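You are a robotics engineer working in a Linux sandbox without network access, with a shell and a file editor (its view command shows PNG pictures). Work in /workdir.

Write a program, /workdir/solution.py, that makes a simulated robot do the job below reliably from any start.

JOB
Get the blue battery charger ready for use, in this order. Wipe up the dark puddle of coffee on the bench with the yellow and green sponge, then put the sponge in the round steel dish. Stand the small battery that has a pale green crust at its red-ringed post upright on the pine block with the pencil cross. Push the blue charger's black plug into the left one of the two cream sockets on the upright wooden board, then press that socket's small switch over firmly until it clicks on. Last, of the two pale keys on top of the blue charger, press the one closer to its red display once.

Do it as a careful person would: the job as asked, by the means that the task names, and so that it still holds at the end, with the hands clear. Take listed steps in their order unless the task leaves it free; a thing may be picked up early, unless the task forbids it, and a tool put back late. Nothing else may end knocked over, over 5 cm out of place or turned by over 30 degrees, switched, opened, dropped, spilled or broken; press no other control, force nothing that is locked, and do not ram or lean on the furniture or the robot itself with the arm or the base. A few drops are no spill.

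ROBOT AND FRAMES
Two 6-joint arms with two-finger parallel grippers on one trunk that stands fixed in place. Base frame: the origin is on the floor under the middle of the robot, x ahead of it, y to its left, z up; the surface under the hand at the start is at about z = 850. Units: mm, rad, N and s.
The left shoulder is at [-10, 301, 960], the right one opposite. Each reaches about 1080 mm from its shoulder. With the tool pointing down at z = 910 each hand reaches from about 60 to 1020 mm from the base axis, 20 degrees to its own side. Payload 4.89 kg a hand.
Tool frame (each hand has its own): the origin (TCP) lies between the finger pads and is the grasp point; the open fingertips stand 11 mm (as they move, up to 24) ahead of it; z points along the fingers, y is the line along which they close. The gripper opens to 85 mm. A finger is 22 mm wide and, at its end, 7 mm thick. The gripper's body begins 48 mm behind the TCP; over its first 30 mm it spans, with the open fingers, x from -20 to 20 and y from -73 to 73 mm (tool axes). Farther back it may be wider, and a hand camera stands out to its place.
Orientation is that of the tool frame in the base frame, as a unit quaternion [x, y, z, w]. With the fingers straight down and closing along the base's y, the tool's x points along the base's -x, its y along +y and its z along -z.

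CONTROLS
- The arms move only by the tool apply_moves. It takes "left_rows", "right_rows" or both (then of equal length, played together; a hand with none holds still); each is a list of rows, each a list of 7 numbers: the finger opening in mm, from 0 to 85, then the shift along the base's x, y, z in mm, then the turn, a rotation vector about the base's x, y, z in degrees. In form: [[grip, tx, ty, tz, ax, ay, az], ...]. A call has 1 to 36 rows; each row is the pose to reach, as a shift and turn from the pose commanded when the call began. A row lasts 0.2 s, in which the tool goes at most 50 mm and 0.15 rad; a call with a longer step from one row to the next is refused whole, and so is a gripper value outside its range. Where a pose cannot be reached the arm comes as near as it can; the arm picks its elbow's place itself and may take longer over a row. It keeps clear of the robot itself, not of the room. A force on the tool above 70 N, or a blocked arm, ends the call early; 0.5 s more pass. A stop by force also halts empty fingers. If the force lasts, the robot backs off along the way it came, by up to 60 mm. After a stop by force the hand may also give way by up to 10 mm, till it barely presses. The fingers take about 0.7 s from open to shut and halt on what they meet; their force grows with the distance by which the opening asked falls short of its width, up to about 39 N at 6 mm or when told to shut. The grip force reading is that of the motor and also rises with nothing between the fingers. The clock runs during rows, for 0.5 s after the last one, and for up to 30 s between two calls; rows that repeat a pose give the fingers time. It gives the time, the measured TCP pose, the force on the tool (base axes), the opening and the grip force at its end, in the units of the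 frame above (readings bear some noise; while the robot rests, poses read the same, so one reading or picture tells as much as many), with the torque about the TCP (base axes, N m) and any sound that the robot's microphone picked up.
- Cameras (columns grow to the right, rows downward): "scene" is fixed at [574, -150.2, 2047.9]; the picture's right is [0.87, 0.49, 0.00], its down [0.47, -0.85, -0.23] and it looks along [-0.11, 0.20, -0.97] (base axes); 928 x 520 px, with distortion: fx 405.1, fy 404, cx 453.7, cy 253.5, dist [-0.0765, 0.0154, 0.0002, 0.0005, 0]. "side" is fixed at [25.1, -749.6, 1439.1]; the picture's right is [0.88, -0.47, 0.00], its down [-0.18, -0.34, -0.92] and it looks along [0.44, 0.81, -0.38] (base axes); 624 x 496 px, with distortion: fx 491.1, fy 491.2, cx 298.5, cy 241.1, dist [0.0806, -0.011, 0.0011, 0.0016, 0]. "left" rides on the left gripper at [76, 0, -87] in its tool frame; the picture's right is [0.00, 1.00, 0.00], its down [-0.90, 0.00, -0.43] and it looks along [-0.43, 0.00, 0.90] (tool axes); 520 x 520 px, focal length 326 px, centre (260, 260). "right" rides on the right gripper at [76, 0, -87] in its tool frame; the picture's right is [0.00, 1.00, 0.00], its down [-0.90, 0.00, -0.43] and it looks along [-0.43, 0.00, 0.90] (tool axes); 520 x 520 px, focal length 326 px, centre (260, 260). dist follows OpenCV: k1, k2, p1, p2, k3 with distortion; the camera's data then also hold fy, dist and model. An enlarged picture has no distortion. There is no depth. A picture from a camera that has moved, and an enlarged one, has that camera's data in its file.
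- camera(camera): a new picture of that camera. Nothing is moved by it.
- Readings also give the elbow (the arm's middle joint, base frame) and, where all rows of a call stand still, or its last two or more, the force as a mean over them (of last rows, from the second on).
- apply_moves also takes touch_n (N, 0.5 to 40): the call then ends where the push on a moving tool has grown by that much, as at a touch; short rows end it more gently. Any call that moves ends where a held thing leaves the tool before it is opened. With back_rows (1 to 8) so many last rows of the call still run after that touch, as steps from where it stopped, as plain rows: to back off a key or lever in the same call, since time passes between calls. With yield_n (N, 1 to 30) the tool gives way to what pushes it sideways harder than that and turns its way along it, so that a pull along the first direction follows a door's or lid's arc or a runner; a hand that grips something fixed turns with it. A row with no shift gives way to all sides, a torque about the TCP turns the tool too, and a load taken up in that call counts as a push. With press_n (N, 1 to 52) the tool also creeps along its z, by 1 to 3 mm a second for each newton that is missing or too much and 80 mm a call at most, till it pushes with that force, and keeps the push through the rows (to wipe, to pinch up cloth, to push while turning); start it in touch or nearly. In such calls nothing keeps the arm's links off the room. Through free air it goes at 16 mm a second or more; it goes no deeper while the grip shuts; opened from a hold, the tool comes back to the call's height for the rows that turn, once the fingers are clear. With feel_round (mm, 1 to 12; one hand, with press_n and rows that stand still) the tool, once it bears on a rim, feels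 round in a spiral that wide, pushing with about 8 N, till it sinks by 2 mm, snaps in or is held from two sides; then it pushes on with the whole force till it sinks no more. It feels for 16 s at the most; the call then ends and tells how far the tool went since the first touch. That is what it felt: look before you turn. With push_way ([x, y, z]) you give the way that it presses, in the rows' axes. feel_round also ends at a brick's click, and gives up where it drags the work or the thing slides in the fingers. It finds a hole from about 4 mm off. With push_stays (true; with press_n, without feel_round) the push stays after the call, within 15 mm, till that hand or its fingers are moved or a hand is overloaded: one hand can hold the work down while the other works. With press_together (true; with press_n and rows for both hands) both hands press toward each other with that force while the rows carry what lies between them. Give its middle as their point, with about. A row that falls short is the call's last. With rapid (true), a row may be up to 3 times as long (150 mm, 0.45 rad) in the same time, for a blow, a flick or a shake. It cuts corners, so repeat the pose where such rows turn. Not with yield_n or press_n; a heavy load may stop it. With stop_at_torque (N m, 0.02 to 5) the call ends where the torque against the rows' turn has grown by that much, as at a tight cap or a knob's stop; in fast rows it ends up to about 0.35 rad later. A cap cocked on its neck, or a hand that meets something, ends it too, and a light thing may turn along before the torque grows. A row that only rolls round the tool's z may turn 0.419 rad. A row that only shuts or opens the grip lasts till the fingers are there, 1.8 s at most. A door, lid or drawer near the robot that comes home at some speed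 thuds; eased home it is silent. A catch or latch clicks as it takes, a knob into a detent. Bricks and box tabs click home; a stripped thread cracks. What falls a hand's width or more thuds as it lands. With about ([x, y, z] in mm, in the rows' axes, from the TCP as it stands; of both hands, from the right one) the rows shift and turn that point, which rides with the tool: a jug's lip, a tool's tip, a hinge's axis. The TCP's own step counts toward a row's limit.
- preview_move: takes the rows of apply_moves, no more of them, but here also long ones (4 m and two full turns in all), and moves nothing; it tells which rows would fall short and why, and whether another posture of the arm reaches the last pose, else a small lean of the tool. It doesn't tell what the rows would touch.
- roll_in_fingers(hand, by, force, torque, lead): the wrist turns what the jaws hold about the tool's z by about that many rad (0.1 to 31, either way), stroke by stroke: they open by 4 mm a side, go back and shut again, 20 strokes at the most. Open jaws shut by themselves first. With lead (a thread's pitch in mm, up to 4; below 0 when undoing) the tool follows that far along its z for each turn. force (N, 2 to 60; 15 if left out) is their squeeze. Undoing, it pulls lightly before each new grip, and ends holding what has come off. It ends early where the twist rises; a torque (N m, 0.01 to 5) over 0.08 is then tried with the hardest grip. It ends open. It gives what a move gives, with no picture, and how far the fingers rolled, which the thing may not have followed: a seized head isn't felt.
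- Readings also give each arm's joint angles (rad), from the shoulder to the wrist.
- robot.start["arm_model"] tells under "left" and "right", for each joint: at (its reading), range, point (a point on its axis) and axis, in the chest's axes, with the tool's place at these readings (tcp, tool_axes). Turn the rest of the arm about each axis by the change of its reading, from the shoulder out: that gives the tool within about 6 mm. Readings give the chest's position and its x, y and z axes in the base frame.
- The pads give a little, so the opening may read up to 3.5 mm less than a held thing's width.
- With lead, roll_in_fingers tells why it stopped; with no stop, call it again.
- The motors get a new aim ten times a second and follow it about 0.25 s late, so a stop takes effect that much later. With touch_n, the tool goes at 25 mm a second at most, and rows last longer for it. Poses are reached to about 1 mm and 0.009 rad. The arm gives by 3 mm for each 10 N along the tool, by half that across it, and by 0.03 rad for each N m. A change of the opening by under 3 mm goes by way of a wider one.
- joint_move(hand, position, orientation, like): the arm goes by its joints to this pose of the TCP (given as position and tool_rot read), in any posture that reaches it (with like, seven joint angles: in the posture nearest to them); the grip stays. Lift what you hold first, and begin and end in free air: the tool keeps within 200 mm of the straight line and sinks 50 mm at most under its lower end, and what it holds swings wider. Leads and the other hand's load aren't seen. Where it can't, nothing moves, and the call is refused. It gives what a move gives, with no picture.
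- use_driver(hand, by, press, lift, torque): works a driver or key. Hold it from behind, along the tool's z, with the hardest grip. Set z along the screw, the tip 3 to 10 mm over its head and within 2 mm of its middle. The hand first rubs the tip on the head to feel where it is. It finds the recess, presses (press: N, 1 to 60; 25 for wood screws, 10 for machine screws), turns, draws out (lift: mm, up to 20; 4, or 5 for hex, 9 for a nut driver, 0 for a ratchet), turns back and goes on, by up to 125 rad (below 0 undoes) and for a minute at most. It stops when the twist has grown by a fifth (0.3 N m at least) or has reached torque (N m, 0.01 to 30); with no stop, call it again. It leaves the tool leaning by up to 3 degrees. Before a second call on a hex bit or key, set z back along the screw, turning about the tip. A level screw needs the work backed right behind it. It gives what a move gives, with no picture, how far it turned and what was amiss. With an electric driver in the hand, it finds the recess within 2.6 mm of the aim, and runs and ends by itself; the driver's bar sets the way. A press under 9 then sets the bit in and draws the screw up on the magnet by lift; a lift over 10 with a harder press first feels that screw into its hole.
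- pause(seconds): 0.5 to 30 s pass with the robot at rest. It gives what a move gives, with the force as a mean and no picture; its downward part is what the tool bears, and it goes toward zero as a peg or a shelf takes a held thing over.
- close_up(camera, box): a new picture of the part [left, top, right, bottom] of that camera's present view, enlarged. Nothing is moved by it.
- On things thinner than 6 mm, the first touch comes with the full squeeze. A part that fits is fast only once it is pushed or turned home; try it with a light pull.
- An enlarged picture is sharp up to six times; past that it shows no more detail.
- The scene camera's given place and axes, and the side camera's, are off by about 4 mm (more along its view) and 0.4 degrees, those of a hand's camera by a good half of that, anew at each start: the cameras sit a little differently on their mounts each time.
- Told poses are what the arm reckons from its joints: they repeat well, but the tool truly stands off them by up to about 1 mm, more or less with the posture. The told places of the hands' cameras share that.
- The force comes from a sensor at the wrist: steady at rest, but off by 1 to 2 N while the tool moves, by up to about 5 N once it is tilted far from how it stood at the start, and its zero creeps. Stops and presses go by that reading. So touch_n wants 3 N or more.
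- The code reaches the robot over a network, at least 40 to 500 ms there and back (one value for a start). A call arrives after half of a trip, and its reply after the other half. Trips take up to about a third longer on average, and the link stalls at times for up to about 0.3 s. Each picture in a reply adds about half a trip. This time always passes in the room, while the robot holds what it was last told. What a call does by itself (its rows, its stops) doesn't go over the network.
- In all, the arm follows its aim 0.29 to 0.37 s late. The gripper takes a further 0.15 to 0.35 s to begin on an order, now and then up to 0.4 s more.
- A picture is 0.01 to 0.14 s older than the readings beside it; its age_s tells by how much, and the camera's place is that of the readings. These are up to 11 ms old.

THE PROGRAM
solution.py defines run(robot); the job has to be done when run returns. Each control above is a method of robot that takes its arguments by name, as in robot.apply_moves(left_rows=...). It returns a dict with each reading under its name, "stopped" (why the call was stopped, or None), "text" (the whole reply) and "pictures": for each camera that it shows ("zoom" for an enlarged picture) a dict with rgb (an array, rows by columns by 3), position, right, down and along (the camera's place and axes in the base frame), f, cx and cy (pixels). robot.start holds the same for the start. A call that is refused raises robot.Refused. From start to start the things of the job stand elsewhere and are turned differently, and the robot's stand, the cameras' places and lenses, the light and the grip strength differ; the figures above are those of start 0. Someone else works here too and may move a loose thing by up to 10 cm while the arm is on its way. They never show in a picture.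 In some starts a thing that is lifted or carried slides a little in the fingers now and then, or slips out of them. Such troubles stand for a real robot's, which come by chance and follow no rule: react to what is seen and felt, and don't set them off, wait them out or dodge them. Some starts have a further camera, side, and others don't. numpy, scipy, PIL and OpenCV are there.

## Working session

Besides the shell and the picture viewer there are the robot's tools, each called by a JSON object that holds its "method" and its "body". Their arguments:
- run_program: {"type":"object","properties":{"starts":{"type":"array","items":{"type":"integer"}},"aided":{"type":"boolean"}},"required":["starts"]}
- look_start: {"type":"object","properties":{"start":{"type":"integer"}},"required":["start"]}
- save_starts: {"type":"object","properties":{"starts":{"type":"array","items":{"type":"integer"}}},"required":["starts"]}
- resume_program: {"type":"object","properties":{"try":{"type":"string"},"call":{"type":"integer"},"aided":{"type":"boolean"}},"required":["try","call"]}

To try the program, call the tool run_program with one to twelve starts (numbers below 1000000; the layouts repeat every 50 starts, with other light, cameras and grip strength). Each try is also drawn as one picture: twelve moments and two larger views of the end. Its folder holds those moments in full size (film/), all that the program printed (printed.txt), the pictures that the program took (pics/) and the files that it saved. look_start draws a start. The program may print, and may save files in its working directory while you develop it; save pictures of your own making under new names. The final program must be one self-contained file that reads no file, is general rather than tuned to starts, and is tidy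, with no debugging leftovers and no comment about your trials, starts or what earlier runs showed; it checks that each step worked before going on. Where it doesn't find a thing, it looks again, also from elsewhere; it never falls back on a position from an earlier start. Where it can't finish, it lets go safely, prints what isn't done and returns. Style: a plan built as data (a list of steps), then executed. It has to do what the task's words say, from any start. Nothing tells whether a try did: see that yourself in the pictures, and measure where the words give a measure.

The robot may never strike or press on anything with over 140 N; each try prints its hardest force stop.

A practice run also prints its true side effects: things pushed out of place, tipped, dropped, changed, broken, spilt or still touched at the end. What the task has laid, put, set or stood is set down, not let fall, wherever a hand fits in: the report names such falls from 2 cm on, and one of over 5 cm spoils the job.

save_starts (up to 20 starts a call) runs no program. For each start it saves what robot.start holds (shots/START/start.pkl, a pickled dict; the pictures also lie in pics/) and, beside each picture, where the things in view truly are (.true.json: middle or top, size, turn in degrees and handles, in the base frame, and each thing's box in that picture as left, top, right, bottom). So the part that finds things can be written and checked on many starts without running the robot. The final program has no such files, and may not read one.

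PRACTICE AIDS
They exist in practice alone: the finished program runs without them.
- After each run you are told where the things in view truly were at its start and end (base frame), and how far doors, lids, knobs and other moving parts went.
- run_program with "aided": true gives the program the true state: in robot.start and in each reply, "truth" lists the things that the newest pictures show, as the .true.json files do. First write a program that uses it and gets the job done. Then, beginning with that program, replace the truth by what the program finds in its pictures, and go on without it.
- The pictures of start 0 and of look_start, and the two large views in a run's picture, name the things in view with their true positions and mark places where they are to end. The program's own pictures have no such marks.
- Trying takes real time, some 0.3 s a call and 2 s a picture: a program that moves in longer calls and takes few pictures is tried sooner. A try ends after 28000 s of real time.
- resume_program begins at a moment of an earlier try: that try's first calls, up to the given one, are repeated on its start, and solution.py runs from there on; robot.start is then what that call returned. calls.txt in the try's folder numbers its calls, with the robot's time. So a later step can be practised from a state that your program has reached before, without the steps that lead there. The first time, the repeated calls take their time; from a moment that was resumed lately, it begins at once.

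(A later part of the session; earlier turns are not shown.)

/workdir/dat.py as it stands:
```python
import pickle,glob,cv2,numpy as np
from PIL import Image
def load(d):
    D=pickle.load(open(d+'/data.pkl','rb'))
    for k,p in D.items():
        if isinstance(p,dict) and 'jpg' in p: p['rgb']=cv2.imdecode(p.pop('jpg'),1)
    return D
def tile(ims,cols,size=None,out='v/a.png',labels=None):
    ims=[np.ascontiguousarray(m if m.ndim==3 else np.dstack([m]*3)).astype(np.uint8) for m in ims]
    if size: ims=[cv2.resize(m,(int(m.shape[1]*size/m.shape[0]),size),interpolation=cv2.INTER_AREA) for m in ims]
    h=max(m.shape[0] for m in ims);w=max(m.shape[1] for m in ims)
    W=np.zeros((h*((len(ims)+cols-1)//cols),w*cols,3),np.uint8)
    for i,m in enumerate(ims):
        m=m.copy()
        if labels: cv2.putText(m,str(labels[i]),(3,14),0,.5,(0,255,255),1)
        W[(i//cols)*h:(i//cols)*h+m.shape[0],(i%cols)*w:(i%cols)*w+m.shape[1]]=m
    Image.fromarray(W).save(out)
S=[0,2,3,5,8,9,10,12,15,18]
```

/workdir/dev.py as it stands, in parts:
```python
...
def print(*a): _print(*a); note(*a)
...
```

```bash
cd /workdir; cat lib.py | head -80; cat pics.py; wc -l src/*; cat runs/030_start39/calls.txt | cut -c1-170 | head -150
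```

```text
import glob,time,pickle
exec(''.join(open(f).read() for f in sorted(glob.glob('/workdir/src/*.py'))))
from dat import load,tile,S
def V(p): return View(p,p['err'])
def ks(D,pat):
    import re
    return [k for k in D if isinstance(k,int) and re.search(pat,D[k]['who'])]
def TR(p): return {t['name']:t for t in p['truth']}
def tool(p,h): return Pose(*p['tool'][h][:2])
def thaw(o):
    if isinstance(o,tuple) and len(o)==3 and isinstance(o[0],str) and o[0]=='POSE': return Pose(o[1],o[2])
    if isinstance(o,dict): return {k:thaw(v) for k,v in o.items()}
    if isinstance(o,(list,tuple)): return type(o)(thaw(v) for v in o)
    return o
class Rob: pass
def put(J,h,P,opening=85.):
    J.rig.now=dict(J.rig.now); J.rig.now[h+'_position']=P.p; J.rig.now[h+'_tool_rot']=Rotation.from_matrix(P.R).as_quat(); J.rig.now[h+'_opening']=opening
def job_at(run,tag,nth=0):
    SS=pickle.load(open(f'runs/{run}/states.pkl','rb')); c,(t,blob)=[(c,v) for c,v in SS.items() if v[0]==tag][nth]; st=pickle.loads(blob)
    r=Rob(); r.start=pickle.load(open('shots/0/start.pkl','rb')); J=Job(r)
    for h in HANDS: J.rig.arms[h].__dict__.update({k:v for k,v in st['arms'][h].items() if k!='limits'}); put(J,h,REST[h])
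    d=thaw(st['job']); J.known.update(d.pop('known')); J.load.update(d.pop('load')); J.__dict__.update(d); J.rig.camera_error=st['err']
    return J
# usage: pics.py RUN cols size (call numbers | regex of who)
import sys,re
from dat import *
D=load('runs/'+sys.argv[1]); ks=[k for k in D if isinstance(k,int)]
sel=[]
for a in sys.argv[4:]: sel+=[int(a)] if a.isdigit() else [k for k in ks if re.search(a,D[k]['who'])]
tile([D[k]['rgb'] for k in sel],int(sys.argv[2]),int(sys.argv[3]),labels=[f"{k} {D[k]['cam']}" for k in sel]); print(sel)
   256 src/a_core.py
   218 src/b_view.py
   244 src/c_find.py
   192 src/d_plug.py
   116 src/e_fixed.py
   169 src/f_room.py
   269 src/g_job.py
   309 src/h_steps.py
   549 src/i_power.py
    42 src/z_run.py
  2364 total
1 3.1 s apply_moves
2 3.3 s camera
3 9.5 s apply_moves
4 9.7 s camera
5 13.6 s apply_moves
6 13.8 s camera
7 16.9 s apply_moves
8 17.1 s camera
9 20.3 s apply_moves
10 22.8 s apply_moves
11 23.0 s camera
12 27.5 s apply_moves
13 27.7 s camera
14 30.7 s apply_moves
15 32.2 s apply_moves
16 35.1 s apply_moves
17 37.1 s apply_moves
18 39.5 s apply_moves
19 39.7 s camera
20 43.3 s apply_moves
21 45.3 s apply_moves
22 47.6 s apply_moves
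23 55.6 s apply_moves
24 63.5 s apply_moves
25 67.7 s apply_moves
26 69.8 s apply_moves
27 72.2 s apply_moves
28 72.5 s camera
29 74.7 s apply_moves
30 74.9 s camera
31 75.3 s camera
32 79.0 s apply_moves
33 79.2 s camera
34 83.9 s apply_moves
35 86.0 s apply_moves
36 88.6 s apply_moves
37 90.5 s apply_moves
38 90.7 s camera
39 94.3 s apply_moves
40 98.2 s apply_moves
41 98.4 s camera
42 102.6 s apply_moves
43 102.8 s camera
44 107.6 s apply_moves
45 107.8 s camera
46 110.1 s apply_moves
47 111.5 s apply_moves
48 115.2 s apply_moves
49 117.7 s apply_moves
50 119.8 s apply_moves
51 121.8 s apply_moves
52 124.6 s apply_moves
53 124.8 s camera
54 128.8 s apply_moves
55 135.6 s apply_moves
56 135.8 s camera
57 138.9 s apply_moves
58 140.8 s apply_moves
59 143.0 s apply_moves
60 145.5 s apply_moves
61 152.2 s apply_moves
62 156.3 s apply_moves
63 156.5 s camera
64 161.1 s apply_moves
65 161.4 s close_up
66 163.9 s apply_moves
67 164.2 s close_up
68 164.8 s camera
69 168.3 s apply_moves
70 168.6 s camera
71 172.7 s apply_moves
72 172.9 s close_up
73 176.7 s apply_moves
74 176.9 s close_up
75 180.7 s apply_moves
76 180.9 s close_up
77 187.1 s apply_moves
78 187.3 s close_up
79 189.5 s apply_moves
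80 191.5 s apply_moves
81 194.8 s apply_moves
82 196.8 s apply_moves
83 200.3 s apply_moves
84 206.6 s apply_moves
85 211.5 s apply_moves
86 211.9 s close_up
87 214.1 s apply_moves
88 214.3 s close_up
89 216.9 s apply_moves
90 217.1 s close_up
91 217.4 s close_up
92 220.9 s apply_moves
93 221.1 s close_up
94 221.4 s close_up
95 222.9 s apply_moves
96 224.0 s apply_moves
97 225.1 s apply_moves
98 226.1 s apply_moves
99 227.2 s apply_moves
100 240.5 s apply_moves
101 241.9 s apply_moves
102 243.4 s apply_moves
103 246.2 s apply_moves
104 248.9 s apply_moves
105 251.6 s apply_moves
106 256.6 s apply_moves
107 259.2 s apply_moves
108 261.5 s apply_moves
109 263.8 s apply_moves
110 266.8 s apply_moves
111 269.6 s apply_moves
112 271.9 s apply_moves
113 274.7 s apply_moves
114 276.1 s apply_moves
115 278.8 s apply_moves
116 282.4 s apply_moves
117 283.9 s apply_moves
118 286.1 s apply_moves
119 288.6 s apply_moves
120 291.9 s apply_moves
121 296.2 s apply_moves
122 296.4 s close_up
123 299.3 s apply_moves
124 301.7 s apply_moves
125 304.2 s apply_moves
126 308.3 s apply_moves
127 310.4 s apply_moves
128 313.1 s apply_moves
129 315.7 s apply_moves
130 315.9 s close_up
131 319.7 s apply_moves
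132 319.9 s camera
133 320.2 s camera
134 323.8 s apply_moves
135 327.5 s apply_moves
136 327.7 s camera
137 333.1 s apply_moves
```

View /workdir/runs/030_start39/film.png

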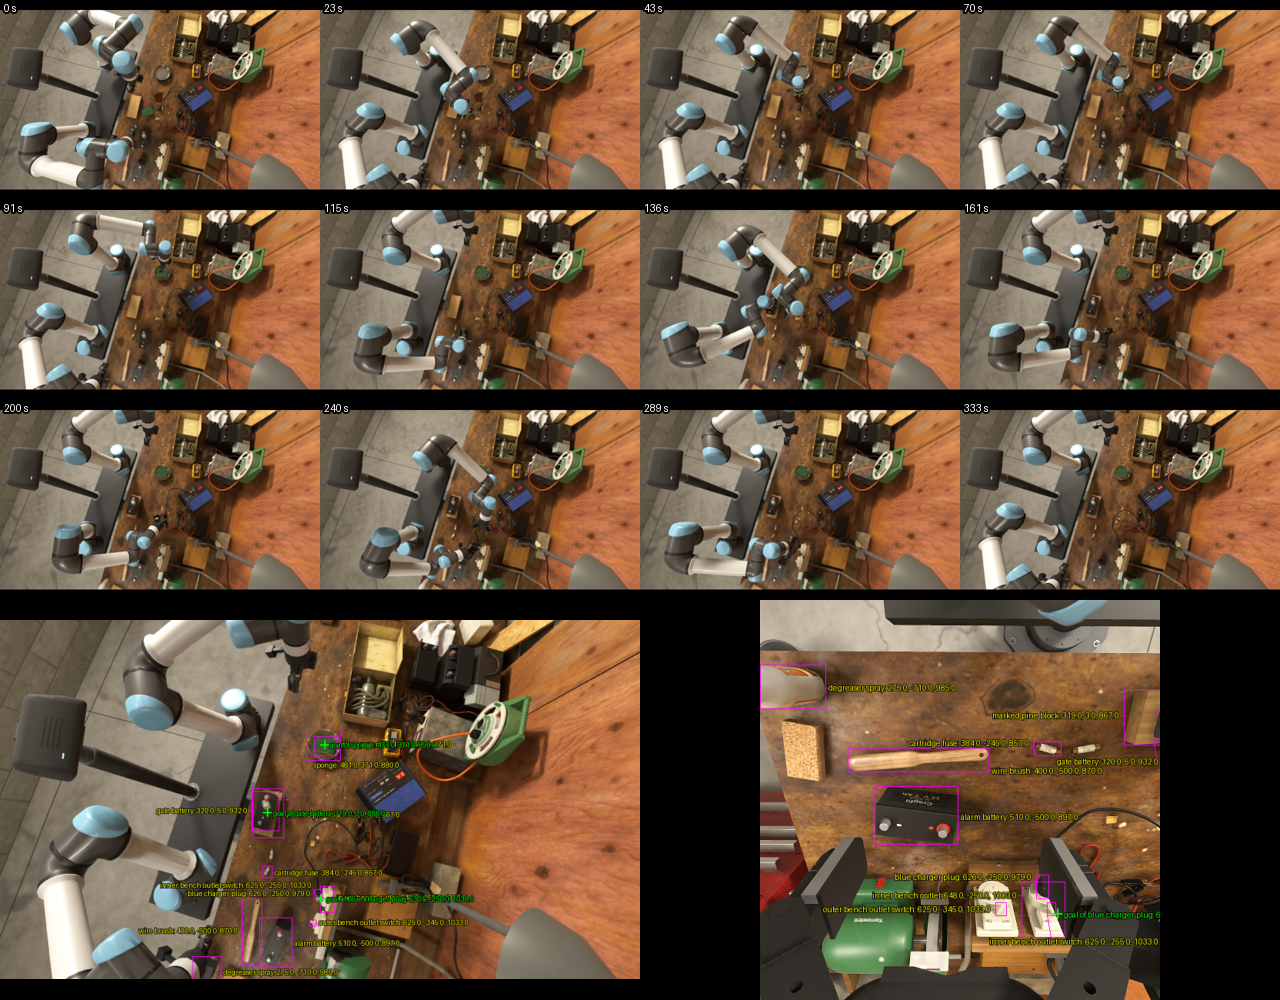

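```bash
cd /workdir; ls runs/030_start39/pics | grep png | tr '\n' ' '; cat dat.py; python -c "
from PIL import Image
print(Image.open('runs/030_start39/film/00_0s.png').size)"
```

```text
000_left.png 000_right.png 000_scene.png 000_side.png 002_left.png 005_right.png 007_right.png 010_left.png 014_left.png 016_left.png 024_left.png 037_left.png 039_left.png 041_left.png 043_left.png 050_left.png 054_right.png 056_right.png 059_right.png 069_right.png 073_left.png 083_right.png 086_zoom.png 088_zoom.png 089_right.png 091_right.png 094_zoom.png 096_zoom.png 098_zoom.png 101_zoom.png 111_zoom.png 113_zoom.png 115_zoom.png 116_zoom.png 118_zoom.png 119_zoom.png 152_zoom.png 161_zoom.png 163_left.png 164_left.png 168_right.png import pickle,glob,cv2,numpy as np
from PIL import Image
def load(d):
    D=pickle.load(open(d+'/data.pkl','rb'))
    for k,p in D.items():
        if isinstance(p,dict) and 'jpg' in p: p['rgb']=cv2.imdecode(p.pop('jpg'),1)
    return D
def tile(ims,cols,size=None,out='v/a.png',labels=None):
    ims=[np.ascontiguousarray(m if m.ndim==3 else np.dstack([m]*3)).astype(np.uint8) for m in ims]
    if size: ims=[cv2.resize(m,(int(m.shape[1]*size/m.shape[0]),size),interpolation=cv2.INTER_AREA) for m in ims]
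    h=max(m.shape[0] for m in ims);w=max(m.shape[1] for m in ims)
    W=np.zeros((h*((len(ims)+cols-1)//cols),w*cols,3),np.uint8)
    for i,m in enumerate(ims):
        m=m.copy()
        if labels: cv2.putText(m,str(labels[i]),(3,14),0,.5,(0,255,255),1)
        W[(i//cols)*h:(i//cols)*h+m.shape[0],(i%cols)*w:(i%cols)*w+m.shape[1]]=m
    Image.fromarray(W).save(out)
S=[0,2,3,5,8,9,10,12,15,18]
(640, 400)
```

```bash
cd /workdir; cat > pv.py <<'E'
# usage: pv.py RUN cols size names...
import sys,glob
from dat import *
r=sys.argv[1]; fs=[]
for a in sys.argv[4:]: fs+=sorted(glob.glob(f'runs/{r}/pics/{a}*.png'))
tile([np.array(Image.open(f).convert('RGB')) for f in fs],int(sys.argv[2]),int(sys.argv[3]),labels=[f.split('/')[-1][:-4] for f in fs])
E
python pv.py 030_start39 4 340 002 005 007 010 014 016 024 037 039 041 043 050 054 056 059 069; cat runs/030_start39/pics/014_left.json
```

```text
{"position": [372.9, -2.2, 1178.4], "right": [-0.0009, 1.0, -0.0008], "down": [0.9032, 0.0011, 0.4294], "along": [0.4294, -0.0004, -0.9032], "f": 325.8, "cx": 260.0, "cy": 260.0, "age_s": 0.043}
```

View /workdir/v/a.png

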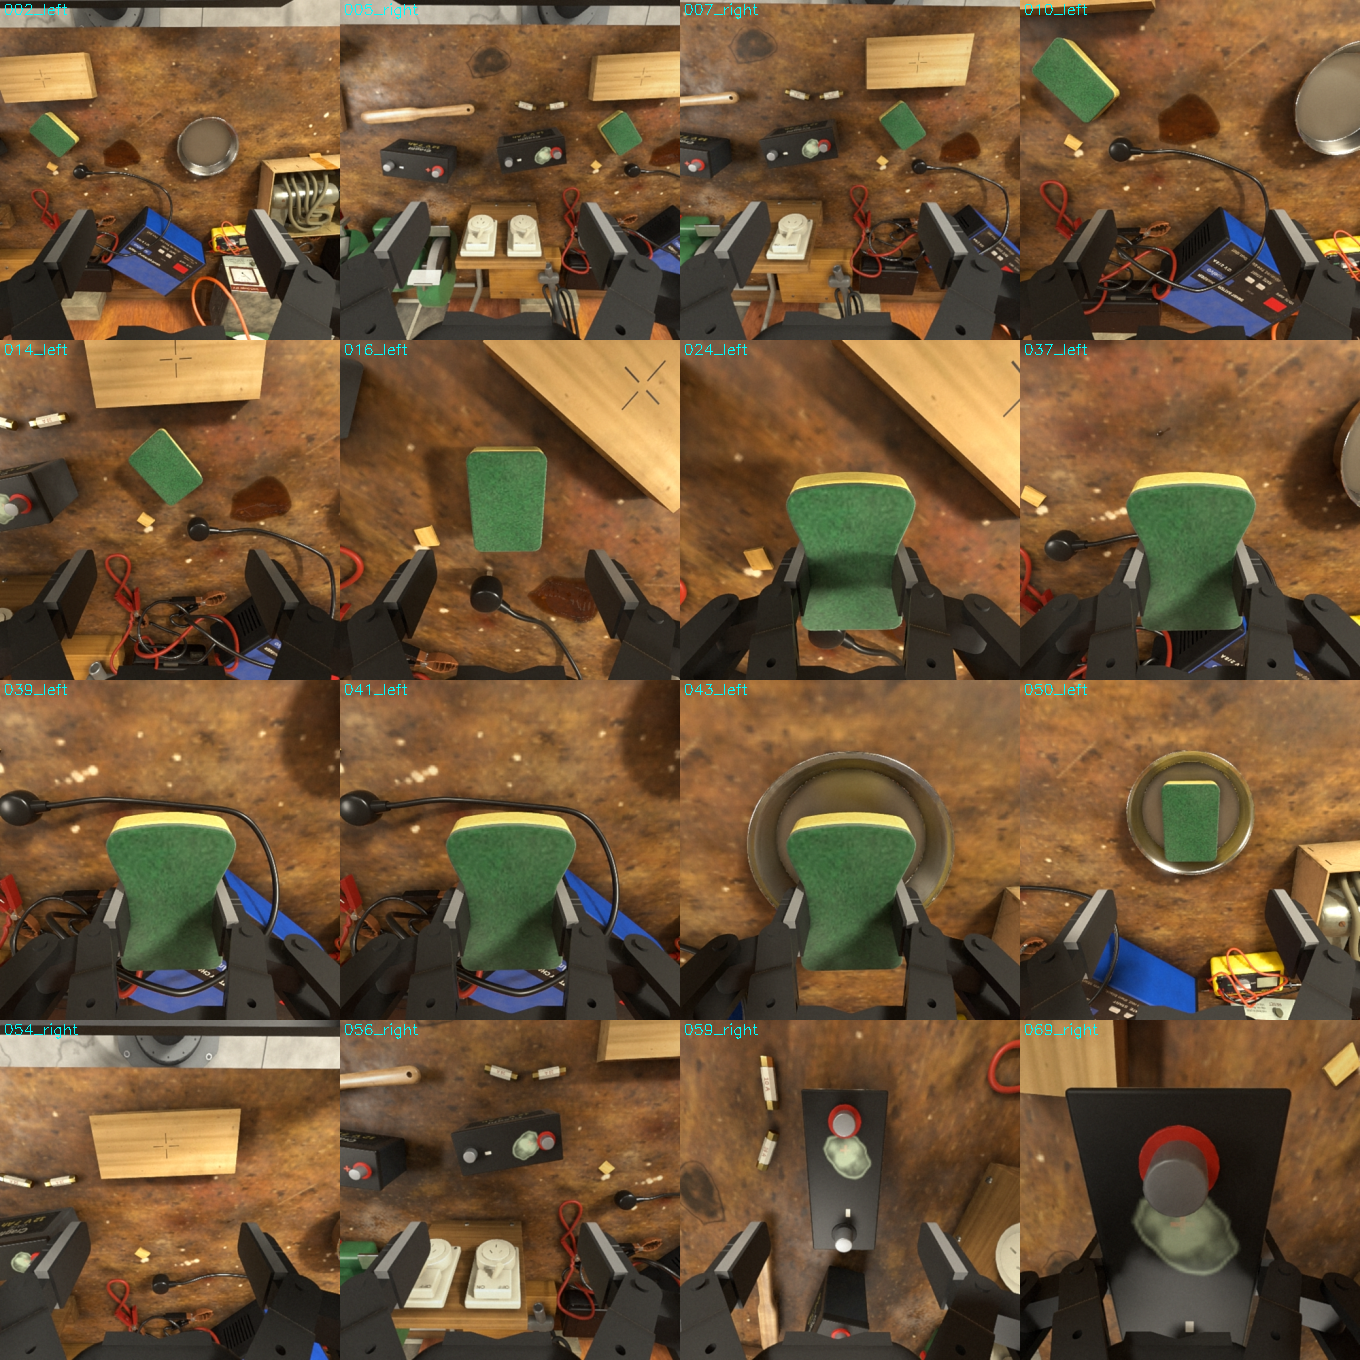

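```bash
cd /workdir; python pv.py 030_start39 4 340 083 086 088 089 091 094 096 098 101 111 113 152 161 163 164 168
```

```text
(no output)
```

View /workdir/v/a.png

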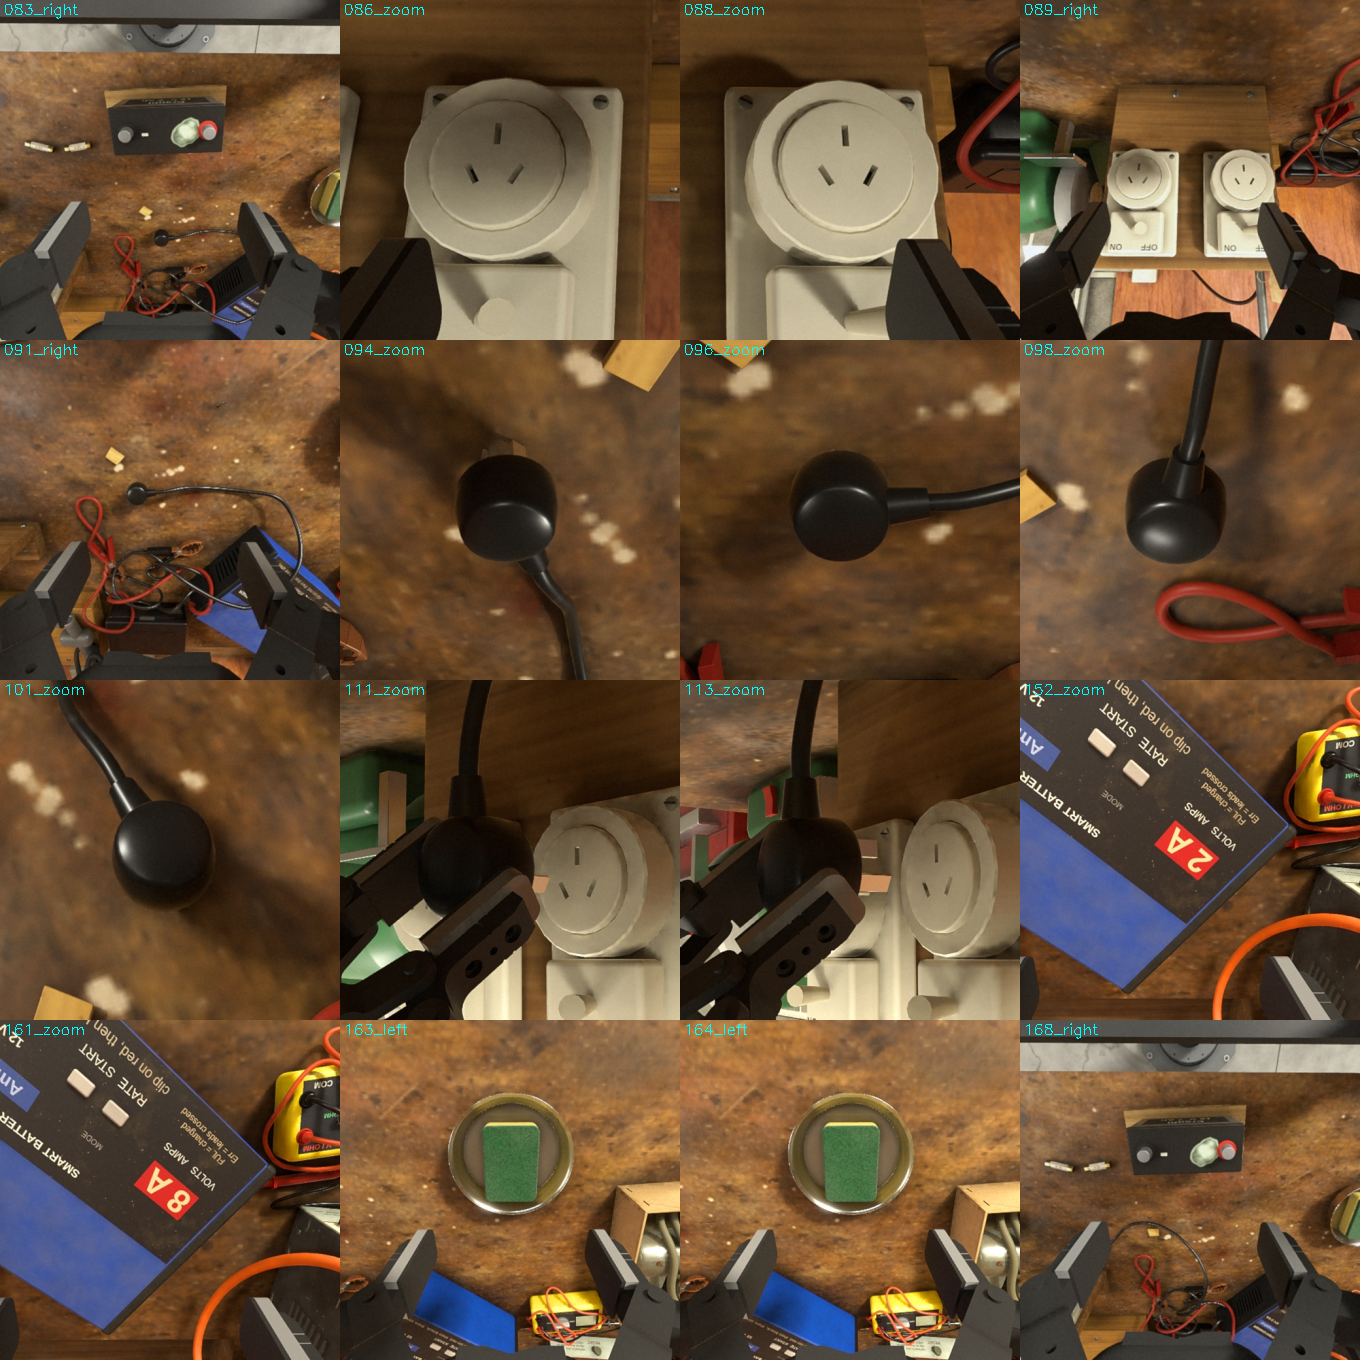

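```bash
cd /workdir; cat src/i_power.py
```

```text
# ---------------------------------------------------------------- the plug, the switch and the key

PINS_DOWN = np.diag([1.0, -1.0, -1.0])
PLUG_BALLS = np.array([(0, 0, -12.7, 20), (0, 0, 8, 14), (28, 0, -12.7, 8)], float)
BODY_WIDTH, SLEEVE_WIDTH = 35.5, 11.0
BODY_OPENING, SLEEVE_OPENING = 54.0, 32.0
TWIST_COST, HAND_OVER_COST = 100.0, 50.0
PLUG_REST = (-60, 270)          # from the socket
PLUG_LOOKOUTS = ((-120, 210), (-120, 30), (-120, 370), (-280, 120), (-280, 330), (0, 240))      # from the socket


def body_grasp(lean, spin, flip, beyond):
    """Tool pose in the plug's frame: across its body from behind, leaning away from the sleeve, the tips beyond its face."""
    tips = Pose([4, 0, beyond - 11 * math.sin(math.radians(lean))], turn("y", lean) @ turn("z", flip))
    return Pose(R=turn("z", spin)) @ tips.backed(tip_reach(BODY_WIDTH))


def sleeve_grasp(lean, roll, flip, beyond):
    """Tool pose in the plug's frame: across the sleeve, leaning toward the lead, the tips beyond its axis."""
    sine = math.sin(math.radians(lean))
    along = 20.5 + max(beyond * sine, -14 * sine) + 11 * math.cos(math.radians(lean))
    R = turn("x", roll) @ turn("y", -lean) @ turn("z", flip)
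    return Pose(PLUG_MIDDLE + [along, 0, 0], R).backed(tip_reach(SLEEVE_WIDTH) - beyond)


BODY_GRASPS = [(0.3 * abs(lean - 40) + 0.25 * abs(spin) + 2 * (3.5 - beyond), body_grasp(lean, spin, flip, beyond))
               for beyond in (3.5, 0.0) for lean in (40, 33, 48, 55) for spin in (0, 15, -15, 30, -30) for flip in (0, 180)]


def slant_of(pose):
    return angle_between(pose.R[:, 2], -UP)


def hands_gap(left, right):
    """The gap between both hands at a hand-over, their fingers counting as a little thinner."""
    def balls(pose, opening):
        return placed(pose, np.vstack([finger_balls(opening) - [0, 0, 0, 4], HAND_BALLS]))
    return ball_gap(balls(left, SLEEVE_OPENING), balls(right, BODY_OPENING))


class Job(Chores):
    """The plug, the switch and the key."""

    socket_measured = plug_left_in = key_pressed = False
    keys = first_shown = last_grasp = None
    tries_in_hand = key_tried = 0
    failed_grasps = ()
    winding = -30.0         # heading of the plug's sleeve, counted on through whole turns; 90 with the lead straight
    first_winding = None
    keep_curl = False       # whether a lead that was found curled goes to the socket as it is, rather than unwound

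    def twist_cost(self, winding):
        """The cost of bringing the plug to the socket with that winding: high if it is a full turn off."""
        return TWIST_COST * (abs(winding - (-180 if self.keep_curl else 180)) > 180)

    def failed_before(self, grasp):
        return any(grasp.angle_to(failed) < 22 for failed in self.failed_grasps)

    def swing(self, hand, start, end):
        """How far (degrees, anticlockwise) a hand turns between two poses, by the way that its wrist allows."""
        first, last = (self.rig.arms[hand].solve(pose) for pose in (start, end))
        return last["yaw"] - first["yaw"] if first and last else 0.0

    def winding_at(self, hand, pose):
        return self.winding + self.swing(hand, self.counted_at[hand], pose)

    def count_winding(self):
        """Adds to the winding how far the hand that holds the plug has turned since the last count."""
        holders = [hand for hand in self.held if self.held[hand][0] == "plug"]
        if holders:
            self.winding = self.winding_at(holders[-1], self.rig.pose(holders[-1]))
        self.counted_at = {hand: self.rig.pose(hand) for hand in HANDS}

    def release(self, hand, opening):
        self.count_winding()
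        super().release(hand, opening)

    def resting_poses(self, hand):
        """The plug is best put down in the open, with its lead wound as the next try wants it."""
        name, inside, _ = self.held[hand]
        if name != "plug":
            return super().resting_poses(hand)
        places = (vec(*(self.known["sockets"].p[:2] + PLUG_REST), BENCH + PIN_LENGTH), self.taken_from[name].p)
        poses = [(40 * far + 2 * abs(pitch), Pose(place, turn("z", way) @ turn("y", pitch) @ PINS_DOWN))
                 for far, place in enumerate(places) for pitch in (0, -25, 25) for way in range(0, 360, 30)]
        poses = [(cost, pose) for cost, pose in poses + [(60, self.taken_from[name])]
                 if self.room.gap(hand, pose @ inside.inv(), ("arm",)) > 0 and slant_of(pose @ inside.inv()) < 65]
        wanted = self.first_winding if self.keep_curl else 50
        poses.sort(key=lambda pair: pair[0] + abs(self.winding_at(hand, pair[1] @ inside.inv()) - wanted))
        return [pose for _, pose in poses]

    def start_over(self):
        """Lays the plug down; a curled lead, which can stand in the plug's way, is next wound the other way."""
        self.keep_curl = self.first_winding < 0 and not self.keep_curl
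        self.put_back()

    def view_along(self, hand, point, way, radius, distance=250.0):
        """An enlarged view of a point, from the free place that looks most nearly along a way."""
        def direction(angles):
            return turn("z", angles[0]) @ turn("y", -angles[1]) @ -UP
        angles = sorted(((azimuth, slant) for azimuth in range(-150, 151, 15) for slant in (10, 23, 36, 48, 60, 72, 82)),
                        key=lambda pair: angle_between(direction(pair), way))
        poses = (camera_pose(point, *pair, distance + further) for pair in angles for further in (0, 70))
        self.room.travel_to_any(hand, (pose for pose in poses if self.room.in_sight(pose, point, ("plug", "sockets"))), 22.0)
        return close_picture(self.rig, hand, point, radius)

    def measure_socket(self):
        """Finds the left socket's slots from two places, and makes sure that its neighbour is on its right."""
        for nearest in (210, 250, 290):
            rough, views, slots = self.known["sockets"], [], []
            for side in (55, -55):
                poses = [camera_pose(rough.p + [0, side, -10], 0, slant, nearest + further)
                         for further in (0, 40, 80) for slant in (72, 60)]
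                self.make_way("right", poses[0])
                self.room.travel_to_any("right", poses)
                views.append(close_picture(self.rig, "right", rough.p, 55))
                slots.append(max((find_slots(views[-1], rough.backed(back)) for back in range(-24, 49, 12)),
                                 key=lambda found: found[0])[1])
            pair = find_sockets(picture(self.rig, "right"), (rough.p, 130))
            if pair and all(point is not None for point in slots):
                point, miss = crossing(views, slots)
                if miss < 1.5 and abs(point[1] - pair[1].p[1]) < 35 and abs(point[2] - SOCKET_HEIGHT) < 12:
                    self.known["sockets"], self.socket_measured = Pose(point, FACING), True
                    return
            self.search(["sockets"])
        raise Trouble("could not make out the socket's slots")

    def measure_lying_plug(self):
        """The full pose of the plug on the bench, looked for before the sockets first and then farther afield."""
        socket, refuted = self.known["sockets"].p, []
        places = [self.known.pop("plug").p] if "plug" in self.known else []
        for place in places + [socket + [x, y, 0] for x, y in PLUG_LOOKOUTS]:
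            try:
                self.room.travel_to_any("right", hovering([*place[:2], BENCH], 270))
            except Trouble:
                continue
            sightings = find_plugs(self.look("right"), (place, 190))
            for _, near in sorted(sightings, key=lambda found: found[0] * (-1.0 if found[1][0] < socket[0] else -0.6))[:2]:
                if any(np.linalg.norm(near - other) < 25 for other in refuted):
                    continue
                self.known["plug"] = Pose(near - 9 * UP, DOWN)
                try:
                    ways = vec(0.3, 1, -1), vec(1, 0, -1.2), vec(0.3, -1, -1)
                    views = [self.view_along("right", near, way, 62) for way in ways]
                    self.known["plug"], score = PlugFit(views).best(plug_guesses(views, near))
                except Trouble:
                    score = 0.0
                if score > 0.5:
                    return self.known["plug"]
                refuted.append(near)
                del self.known["plug"]
        raise Trouble("could not find the plug")

    def fit_held_plug(self, hand, views, slack):
        """The held plug's pose from the views, the last of them the hand's own; None if it cannot be made out.

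        The views' places are set right by it."""
        self.check_hold(hand)
        _, inside, width = self.held[hand]
        tool = self.rig.pose(hand)
        about = tool.backed(8 - tip_reach(width))
        guesses = [about @ Pose(R=turn("y", angle)) @ about.inv() @ tool @ inside for angle in (0, 12, -12, 25, -25)]
        if hand == "left":
            guesses += [guess @ Pose(PLUG_MIDDLE, turn("x", roll)) @ Pose(-PLUG_MIDDLE)
                        for guess in guesses[:3] for roll in (20, -20, 45, -45)]
        fit = PlugFit(views, finger_parts(tool, width), [slack] * (len(views) - 1) + [0.4])
        plug, score = fit.best(guesses)
        if score < 0.5:
            slides = [mm * tool.R[:, axis] for mm in (7, -7) for axis in (0, 2)]
            plug, score = fit.best([guess.shifted(slide) for guess in guesses[:5] for slide in slides])
        for view, offset in zip(views, fit.offsets):
            view.at -= offset[:2] @ view.axes[:2]
        return plug if score > 0.45 else None

    def measure_held_plug(self, hand):
        """Measures how the plug sits in a hand, with that hand's camera and views from the other's."""
        middle = (self.rig.pose(hand) @ self.held[hand][1])(vec(4, 0, -6))
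        if hand == "right":
            ways = [vec(1, -0.9, -0.15), vec(0.55, -1, -0.15), vec(0, -1, -0.4)]
            views = [self.view_along("left", middle + [14, 0, 0], way, 60) for way in ways]
        else:
            views = [self.view_along("right", middle, way, 48) for way in (vec(1, 0.15, -0.5), vec(0.1, 1, -0.75))]
        views.append(close_picture(self.rig, hand, middle, 48))
        plug = self.fit_held_plug(hand, views, 2.0)
        if plug is None:
            raise Trouble(f"could not make out how the plug sits in the {hand} hand")
        self.sits(hand, self.rig.pose(hand).inv() @ plug, PLUG_BALLS)
        return plug, views

    def slots_by_plug(self, views):
        """The socket's frame, set right by views whose errors the plug in them has shown."""
        socket = self.known["sockets"]
        weight, pull = np.diag(vec(1.5, 0.6, 1.2) ** -2), np.zeros(3)
        for view in views:
            _, point = find_slots(view, socket)
            if point is not None and np.linalg.norm(point - socket.p) < 9:
                ray = unit(point - view.at)
                across = (np.eye(3) - np.outer(ray, ray)) / 0.35 ** 2
                weight, pull = weight + across, pull + across @ (point - socket.p)
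        return socket.shifted(np.linalg.solve(weight, pull))

    def fits_socket(self, grasp, made=False):
        """Whether a hand that holds the plug like this can bring it nearly home; a grasp not yet made needs room to spare."""
        short, far, degrees = (11.0, 50.0, 4.0) if made else (6.0, 80.0, 11.0)
        home, before = (self.known["sockets"].backed(mm) @ grasp for mm in (short, far))
        if slant_of(home) > 86 or not all(self.rig.arms["right"].reaches(pose, degrees) for pose in (home, before)):
            return False
        fingers, rest = self.room.body("right", home, BODY_OPENING)
        return (self.room.things_gap(rest, ("plug",)) > 6 and self.room.things_gap(fingers, ("plug",)) > -2
                and self.room.gap("right", before, ("plug", "arm"), BODY_WIDTH) > 10)

    def direct_grasps(self, plug):
        """Grasps of the lying plug with which the right hand can also push it in: (cost, hand, grasp)."""
        for cost, grasp in BODY_GRASPS:
            pose = plug @ grasp
            if (slant_of(pose) < 58 and not self.failed_before(grasp)
                    and self.approach_gap("right", pose, BODY_OPENING) > 10 and self.fits_socket(grasp)):
                swing = self.swing("right", pose, self.known["sockets"] @ grasp)
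                yield cost + 0.04 * abs(swing) + 0.1 * slant_of(pose) + self.twist_cost(self.winding + swing), "right", grasp

    def lifting_grasps(self, plug, leans, beyond):
        """Grasps of the lying plug's sleeve, for the left hand, that leave room for the right one: (cost, hand, grasp)."""
        partners = [grasp for cost, grasp in BODY_GRASPS if cost < 5 and self.fits_socket(grasp)]
        for lean, roll, flip in itertools.product(leans, range(-180, 180, 15), (0, 180)):
            grasp = sleeve_grasp(lean, roll, flip, beyond)
            pose = plug @ grasp
            if slant_of(pose) < 50 and not self.failed_before(grasp):
                gap = self.approach_gap("left", pose, SLEEVE_OPENING)
                room = max(hands_gap(grasp, partner) for partner in partners) if gap > 5 else 0
                meeting = self.meeting(grasp, pose, self.winding, partners) if room > 9 else None
                if meeting:
                    cramped = max(14 - gap, 0) + max(14 - room, 0) + 0.1 * slant_of(pose) + 11 * abs(pose.R[2, 1])
                    yield HAND_OVER_COST + cramped + meeting[0], "left", grasp

    def meeting(self, grasp, now, winding, partners):
        """Where the left hand, which holds the plug by a grasp, can offer it to the right: (cost, its pose), or None."""
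        partners = [partner for partner in partners if hands_gap(grasp, partner) > 9][:6]
        socket, options = self.known["sockets"], []
        for way, pitch, roll in itertools.product(range(0, 181, 30), (-20, 0, 20), range(-100, 101, 20)):
            R = turn("z", way) @ turn("y", pitch) @ turn("x", roll) @ PINS_DOWN
            for extra, place in ((0, (-85, 235, 25)), (1, (-70, 290, 70))):
                plug = Pose(socket.p + place, R)
                left = plug @ grasp
                if slant_of(left) < 82 and self.rig.arms["left"].reaches(left):
                    first = self.swing("left", now, left)
                    for partner in partners:
                        right = plug @ partner
                        slants = slant_of(left), slant_of(right)
                        if slants[1] < 82 and self.rig.arms["right"].reaches(right):
                            second = self.swing("right", right, socket @ partner)
                            cost = 0.05 * (sum(slants) + max(slants)) + 0.02 * abs(way - 90) + 0.01 * (abs(first) + abs(second))
                            cost += extra + self.twist_cost(winding + first + second)
                            options.append((cost, len(options), left, right))
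        for cost, _, left, right in sorted(options)[:200]:
            if (self.room.gap("left", left, ("plug", "arm"), SLEEVE_WIDTH) > 20
< truncated lines 258-263 >
...g, grasp, opening, widths, blockers=()):
        """Brings the fingers round the plug, with a last look at it on the way, and shuts them."""
        self.room.travel(hand, (plug @ grasp).backed(75), ignore=("plug",))
        shift = plug_shift(close_picture(self.rig, hand, plug(PLUG_MIDDLE), 60), plug, blockers)
        if shift is None or np.linalg.norm(shift) > 7:
            raise Trouble("the plug is no longer where it was")
        self.known["plug"] = plug = plug.shifted(shift)
        self.failed_grasps += (grasp,)
        self.rig.set_grip(hand, opening)
        self.rig.move(hand, (plug @ grasp).backed(38), mm=15)
        if self.rig.feel(hand, plug @ grasp, 6.0) and np.linalg.norm(self.rig.pose(hand).p - (plug @ grasp).p) > 4:
            self.rig.move(hand, (plug @ grasp).backed(75), mm=15)
            raise Trouble("the fingers met something on their way round the plug")
        self.count_winding()
        self.close_on(hand, "plug", 0, widths, PLUG_BALLS)
        self.failed_grasps = self.failed_grasps[:-1]

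    def draw_plug_clear(self, plug):
        """Pinches the lead where the hand has room, and slides the plug away from what stands near it."""
        middle = plug(PLUG_MIDDLE + [55, 0, 0])
        views = [self.view_along("right", middle, plug.R[:, 0] * along + np.cross(UP, plug.R[:, 0]) * across - UP, 100)
                 for along, across in ((-0.3, 0.7), (-0.3, -0.7), (0, 0))]
        pinches = []
        for count, frame in enumerate(trace_lead(views, plug)):
            for roll, pitch, flip in itertools.product((0, 20, -20, 35, -35), (0, 25, -25), (0, 180)):
                R = turn("z", heading(frame.R[:, 0])) @ turn("x", roll) @ turn("y", pitch) @ turn("z", flip) @ DOWN
                pinch = Pose(frame.p, R).backed(tip_reach(0) - min(12.0, frame.p[2] - BENCH))
                pinches.append((1.2 * count + 0.1 * slant_of(pinch), len(pinches), pinch))
        pinch = next((pinch for _, _, pinch in sorted(pinches)
                      if self.approach_gap("right", pinch, SLEEVE_OPENING) > 4.5), None)
        if pinch is None:
            raise NoRoom("neither hand can get at the plug or its lead")
        balls, free = placed(plug, PLUG_BALLS), self.known["sockets"].p[:2] + PLUG_LOOKOUTS[0]

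        def merit(shift):
            gaps = [self.room.things_gap(balls + [*(part * shift), 0], ("plug",)) for part in (0, 0.3, 0.6, 1)]
            blocked = (min(gaps) < min(gaps[0], 0) - 2
                       or self.room.way_gap("right", [pinch, pinch.shifted(shift)], ("plug",), 8) < 2)
            return min(gaps[-1], 70) - 0.2 * np.linalg.norm((plug.p + shift)[:2] - free) - 500 * blocked
        shift = max((60 * turn("z", way)[:, 0] for way in range(0, 360, 15)), key=merit)
        self.room.travel("right", pinch.backed(75), ignore=("plug",))
        self.rig.set_grip("right", SLEEVE_OPENING)
        self.rig.feel("right", pinch, 5.0, mm=5.0)
        self.rig.set_grip("right", 0)
        self.rig.feel("right", self.rig.pose("right").shifted(shift + 3 * UP), 12.0, mm=5.0)
        self.rig.set_grip("right", SLEEVE_OPENING)
        self.rig.move("right", self.rig.pose("right").backed(90), mm=20)
        self.known["plug"], self.failed_grasps = plug.shifted(shift), ()

    def take_plug(self):
        self.park("left")
        plug = self.measure_lying_plug()
        self.winding += wrap(heading(plug.R[:, 0]) - self.winding)
        if self.first_winding is None:
            self.first_winding = self.winding
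        options = list(self.direct_grasps(plug))
        if not any(cost < HAND_OVER_COST for cost, _, _ in options):
            options += self.lifting_grasps(plug, (40, 30, 20, 10), 8.0)
        for beyond in (6.0, 4.0):
            options = options or list(self.lifting_grasps(plug, (20, 10, 0, -10), beyond))
        if not options:
            self.draw_plug_clear(plug)
            raise Trouble("the plug had to be drawn clear first")
        _, hand, grasp = min(options, key=lambda option: option[0])
        if hand == "right":
            self.grasp_plug(hand, plug, grasp, BODY_OPENING, (31, 39))
        else:
            self.park("right")
            self.grasp_plug(hand, plug, grasp, SLEEVE_OPENING, (6, 16))
        self.rise(hand, 135, pace=14.0)
        self.check_hold(hand)

    def hand_over(self):
        ranked = sorted(BODY_GRASPS, key=lambda pair: pair[0] + 20 * self.failed_before(pair[1]))
        partners = [grasp for _, grasp in ranked if self.fits_socket(grasp)]
        for _ in range(3):
            self.count_winding()
            meeting = self.meeting(self.held["left"][1].inv(), self.rig.pose("left"), self.winding, partners)
            if meeting is None:
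                break
            self.make_way("left", meeting[1])
            self.room.travel("left", meeting[1], mm=20, degrees=5)
            plug, _ = self.measure_held_plug("left")
            left, left_arm = self.rig.pose("left"), self.room.body("left", meeting[1])[1]
            free = [grasp for grasp in partners if hands_gap(left, plug @ grasp) > 6
                    and self.approach_gap("right", plug @ grasp, BODY_OPENING) > 12
                    and ball_gap(left_arm, self.room.body("right", plug @ grasp)[1]) > 10]
            if free:
                grasp = min(free, key=lambda grasp: self.twist_cost(
                    self.winding_at("left", left) + self.swing("right", plug @ grasp, self.known["sockets"] @ grasp)))
                self.grasp_plug("right", plug, grasp, BODY_OPENING, (31, 39), finger_parts(left, self.rig.opening("left")))
                return
        raise Trouble("the hands cannot meet at the plug")

    def line_up(self):
        """Holds the plug before the slots, measures both and closes in; gives the socket's frame as it shows there."""
        for _ in range(5):
            before = self.held["right"][1]
            if not self.fits_socket(before.inv(), made=True):
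                self.start_over()
                raise Trouble("the plug has turned too far in the fingers")
            stage = self.known["sockets"].backed(46) @ before.inv()
            self.make_way("right", stage)
            self.room.travel("right", stage, mm=20, degrees=5)
            _, views = self.measure_held_plug("right")
            if before.angle_to(self.held["right"][1]) < 4.5:
                aim = self.slots_by_plug(views[:2])
                if self.close_in(aim, views[2]):
                    return aim
        raise Trouble("the plug keeps turning in the fingers")

    def close_in(self, aim, side_view):
        """Brings the pins near the slots, and makes up for any turn that the lead gives the plug on meeting the board.

        Tells whether the plug has settled."""
        for _ in range(4):
            inside = self.held["right"][1]
            near = aim.backed(PIN_LENGTH + 5) @ inside.inv()
            if not self.fits_socket(inside.inv(), made=True):
                break
            crowded = self.room.gap("right", near, ("plug", "sockets")) < 3
            if crowded:
                self.park("left")
            self.rig.move("right", near, mm=5, degrees=2)
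            if crowded:
                return True
            views = [close_picture(self.rig, hand, (near @ inside)(vec(4, 0, -6)), 48) for hand in HANDS]
            views[0].at = side_view.at.copy()
            plug = self.fit_held_plug("right", views, 0.4)
            if plug is None or plug.angle_to(self.rig.pose("right") @ inside) < 2.5:
                return True
            self.sits("right", self.rig.pose("right").inv() @ plug, PLUG_BALLS)
        self.rig.move("right", self.rig.pose("right").shifted([-24, 0, 0]), mm=5)
        return False

    def push(self, newtons, **search):
        """Presses toward the board with the right hand for a while."""
        self.rig.play("right", [self.rig.pose("right")] * 10, press_n=newtons, push_way=[1, 0, 0], **search)

    def ease_pins_in(self, aim):
        """Creeps forward with the plug, feeling round if the pins land beside the slots.

        Tells whether they went in, by their depth and by how they resist a light pull."""
        inside = self.held["right"][1]

        def depth():
            return PIN_LENGTH + (aim.inv() @ self.rig.pose("right") @ inside).p[2]
        free = self.rig.wrench("right")[0]
        for _ in range(10):
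            self.rig.play("right", [aim.backed(PIN_LENGTH - depth() - 1.4) @ inside.inv()])
            if depth() > 3 or free - self.rig.wrench("right")[0] > 3:
                break
        if depth() < 3:
            self.push(16.0, feel_round=1.5 + 0.5 * self.tries_in_hand)
        for newtons in (16.0, 22.0):
            if 2.5 < depth() < 9.5:
                self.push(newtons)
        least = max(depth() - 3, 5.0)
        for _ in range(8):
            if depth() < least:
                break
            self.rig.play("right", [self.rig.pose("right").shifted([-2, 0, 0])] * 3)
            if self.rig.wrench("right")[0] - free > 3:
                self.push(22.0)
                return True
        return False

    def insert_plug(self):
        """Starts the plug in the socket and lets go of it once it is felt to be in."""
        aim = self.line_up()
        inside = self.held["right"][1]
        if self.room.gap("right", aim @ inside.inv(), ("plug", "sockets")) < 8:
            self.park("left")
        self.rig.listen()
        started = self.ease_pins_in(aim)
        self.check_hold("right")
        if not started and not self.rig.heard("snap"):
            self.rig.move("right", self.rig.pose("right").shifted([-32, 0, 0]), mm=5)
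            raise Trouble("the pins did not go into the slots")
        self.release("right", BODY_OPENING)
        self.plug_left_in, self.last_grasp = True, inside.inv()
        self.rig.move("right", self.rig.pose("right").backed(70), mm=12)

    def push_plug_home(self):
        """Presses on the middle of the plug's back, with a corner of the shut fingers, till it snaps in."""
        socket = self.known["sockets"]
        home = Pose(socket(vec(9.5, 0, -30.7)), turn("y", -60) @ DOWN).backed(tip_reach(0))
        self.park("left")
        self.room.travel("right", home.shifted([-50, 0, 0]), ignore=("plug",))
        self.rig.set_grip("right", 0)
        self.rig.move("right", home.shifted([-20, 0, 0]), mm=10)
        self.plug_left_in = self.rig.feel("right", home.shifted([12, 0, 0]), 5.0, mm=2.0)
        for newtons in (30.0, 42.0, 52.0):
            if self.plug_left_in and (newtons == 30.0 or not self.rig.heard("snap")):
                self.push(newtons)
                self.plug_left_in = self.rig.pose("right").p[0] < home.p[0] + 14
        self.rig.move("right", home.shifted([-50, 0, 0]), mm=15)
        if not self.plug_left_in:
            self.known["plug"] = Pose([socket.p[0] - 80, socket.p[1] + 40, BENCH + 17], DOWN)
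            raise Trouble("the plug did not stay in the socket")
        self.known["plug"] = socket
        if not self.rig.heard("snap"):
            self.pull_plug_out()
            raise Trouble("the plug stuck short of home and had to be drawn out")

    def pull_plug_out(self):
        place = self.taken_from["plug"]
        self.grasp_plug("right", self.known["sockets"].backed(3), self.last_grasp, BODY_OPENING, (31, 39))
        self.taken_from["plug"] = place
        self.rig.move("right", self.rig.pose("right").shifted([-45, 0, 0]), mm=4)
        self.check_hold("right")
        self.plug_left_in = False
        self.start_over()

    def plug_in(self):
        if not self.socket_measured:
            self.measure_socket()
        if self.held and self.tries_in_hand >= 3:
            self.start_over()
        if not self.held and not self.plug_left_in:
            self.tries_in_hand = 0
            self.take_plug()
        if self.held:
            self.tries_in_hand += 1
        if "left" in self.held:
            if "right" not in self.held:
                self.hand_over()
            self.release("left", SLEEVE_OPENING)
            self.rig.move("left", self.rig.pose("left").backed(90), mm=15)
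            self.rig.set_grip("left", OPEN)
            self.park("left")
        if "right" in self.held:
            self.insert_plug()
        self.push_plug_home()

    def read_charger(self):
        """The two keys and the lit marks of the display, from a close look with the left hand."""
        for count in range(6):
            if count == 3:
                self.search(["charger"])
            display = self.known["charger"].p
            self.room.travel_to_any("left", hovering(display + [10, -30, 0], 130 + 30 * (count % 3), (0, 50, -50)[count % 3]))
            view = close_picture(self.rig, "left", display, 120)
            keys, marks = find_keys(view, display), display_marks(view, display)
            if keys is not None and marks is not None:
                return keys, marks
        raise Trouble("could not make out the charger's keys and display")

    def switch_on(self):
        socket = self.known["sockets"]

        def tips_at(across, back=0.0):
            return Pose(socket(LEVER_PIVOT + [9, across, -19]), turn("y", -25) @ DOWN).backed(tip_reach(0) + back)
        self.park("left")
        self.room.travel("right", tips_at(30, 70))
        self.rig.set_grip("right", 0)
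        self.rig.move("right", tips_at(30), mm=12)
        self.rig.feel("right", tips_at(-6), 25.0, mm=3.0)
        self.rig.move("right", tips_at(22), mm=10)
        self.rig.move("right", tips_at(22, 70), mm=20)
        self.rig.set_grip("right", OPEN)
        self.park("right")
        self.keys, self.first_shown = self.read_charger()
        if self.first_shown.sum() * MARK_MM ** 2 < 25:
            self.push_plug_home()
            raise Trouble("the charger's display stays dark")

    def press_key(self):
        """Presses the key, unless a press has already been heard or has changed the display."""
        if not self.key_pressed and self.key_tried:
            self.keys, shown = self.read_charger()
            self.key_pressed = marks_differ(shown, self.first_shown)
        if self.key_pressed:
            return
        near, far = self.keys
        top = pointing_down(near, wrap(heading(near - far) - 90, 180)).backed(tip_reach(0))
        self.room.travel("left", top.backed(60))
        self.rig.set_grip("left", 0)
        self.rig.move("left", top.backed(9), mm=12)
        poses = [top.backed(back) for back in np.arange(7.5, -9, -1.5)] + [top.backed(0), top.backed(12), top.backed(25)]
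        self.rig.listen()
        self.rig.play("left", poses, touch_n=7.0 + 4 * self.key_tried, back_rows=3)
        self.key_tried, self.key_pressed = self.key_tried + 1, self.rig.heard("click")
        self.rig.move("left", top.backed(90), mm=25)
        self.rig.set_grip("left", OPEN)
        if not marks_differ(self.read_charger()[1], self.first_shown) and not self.key_pressed:
            raise Trouble("the key did not click and the display is unchanged")
```

```bash
cd /workdir; cat > chip39.py <<'E'
import json,glob
from dat import *
ims=[];lab=[]
for n in ('083_right','091_right','168_right'):
    j=json.load(open(f'runs/030_start39/pics/{n}.json')); im=np.array(Image.open(f'runs/030_start39/pics/{n}.png').convert('RGB'))
    d=np.array([543,-45,852.])-j['position']; z=d@j['along']; u=j['cx']+j['f']*(d@j['right'])/z; v=j['cy']+j['f']*(d@j['down'])/z
    r=70*j['f']/z
    M=np.array([[r/200,0,u-r],[0,r/200,v-r]])
    ims.append(cv2.warpAffine(im,M,(400,400),flags=cv2.WARP_INVERSE_MAP|cv2.INTER_CUBIC)); lab.append(n)
for n in ('08_200s','09_240s','11_333s'):
    im=np.array(Image.open(f'runs/030_start39/film/{n}.png').convert('RGB'))
    ims.append(cv2.resize(im[170:290,260:380],(400,400),interpolation=cv2.INTER_CUBIC)); lab.append(n)
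tile(ims,3,labels=lab)
E
python chip39.py
```

```text
(no output)
```

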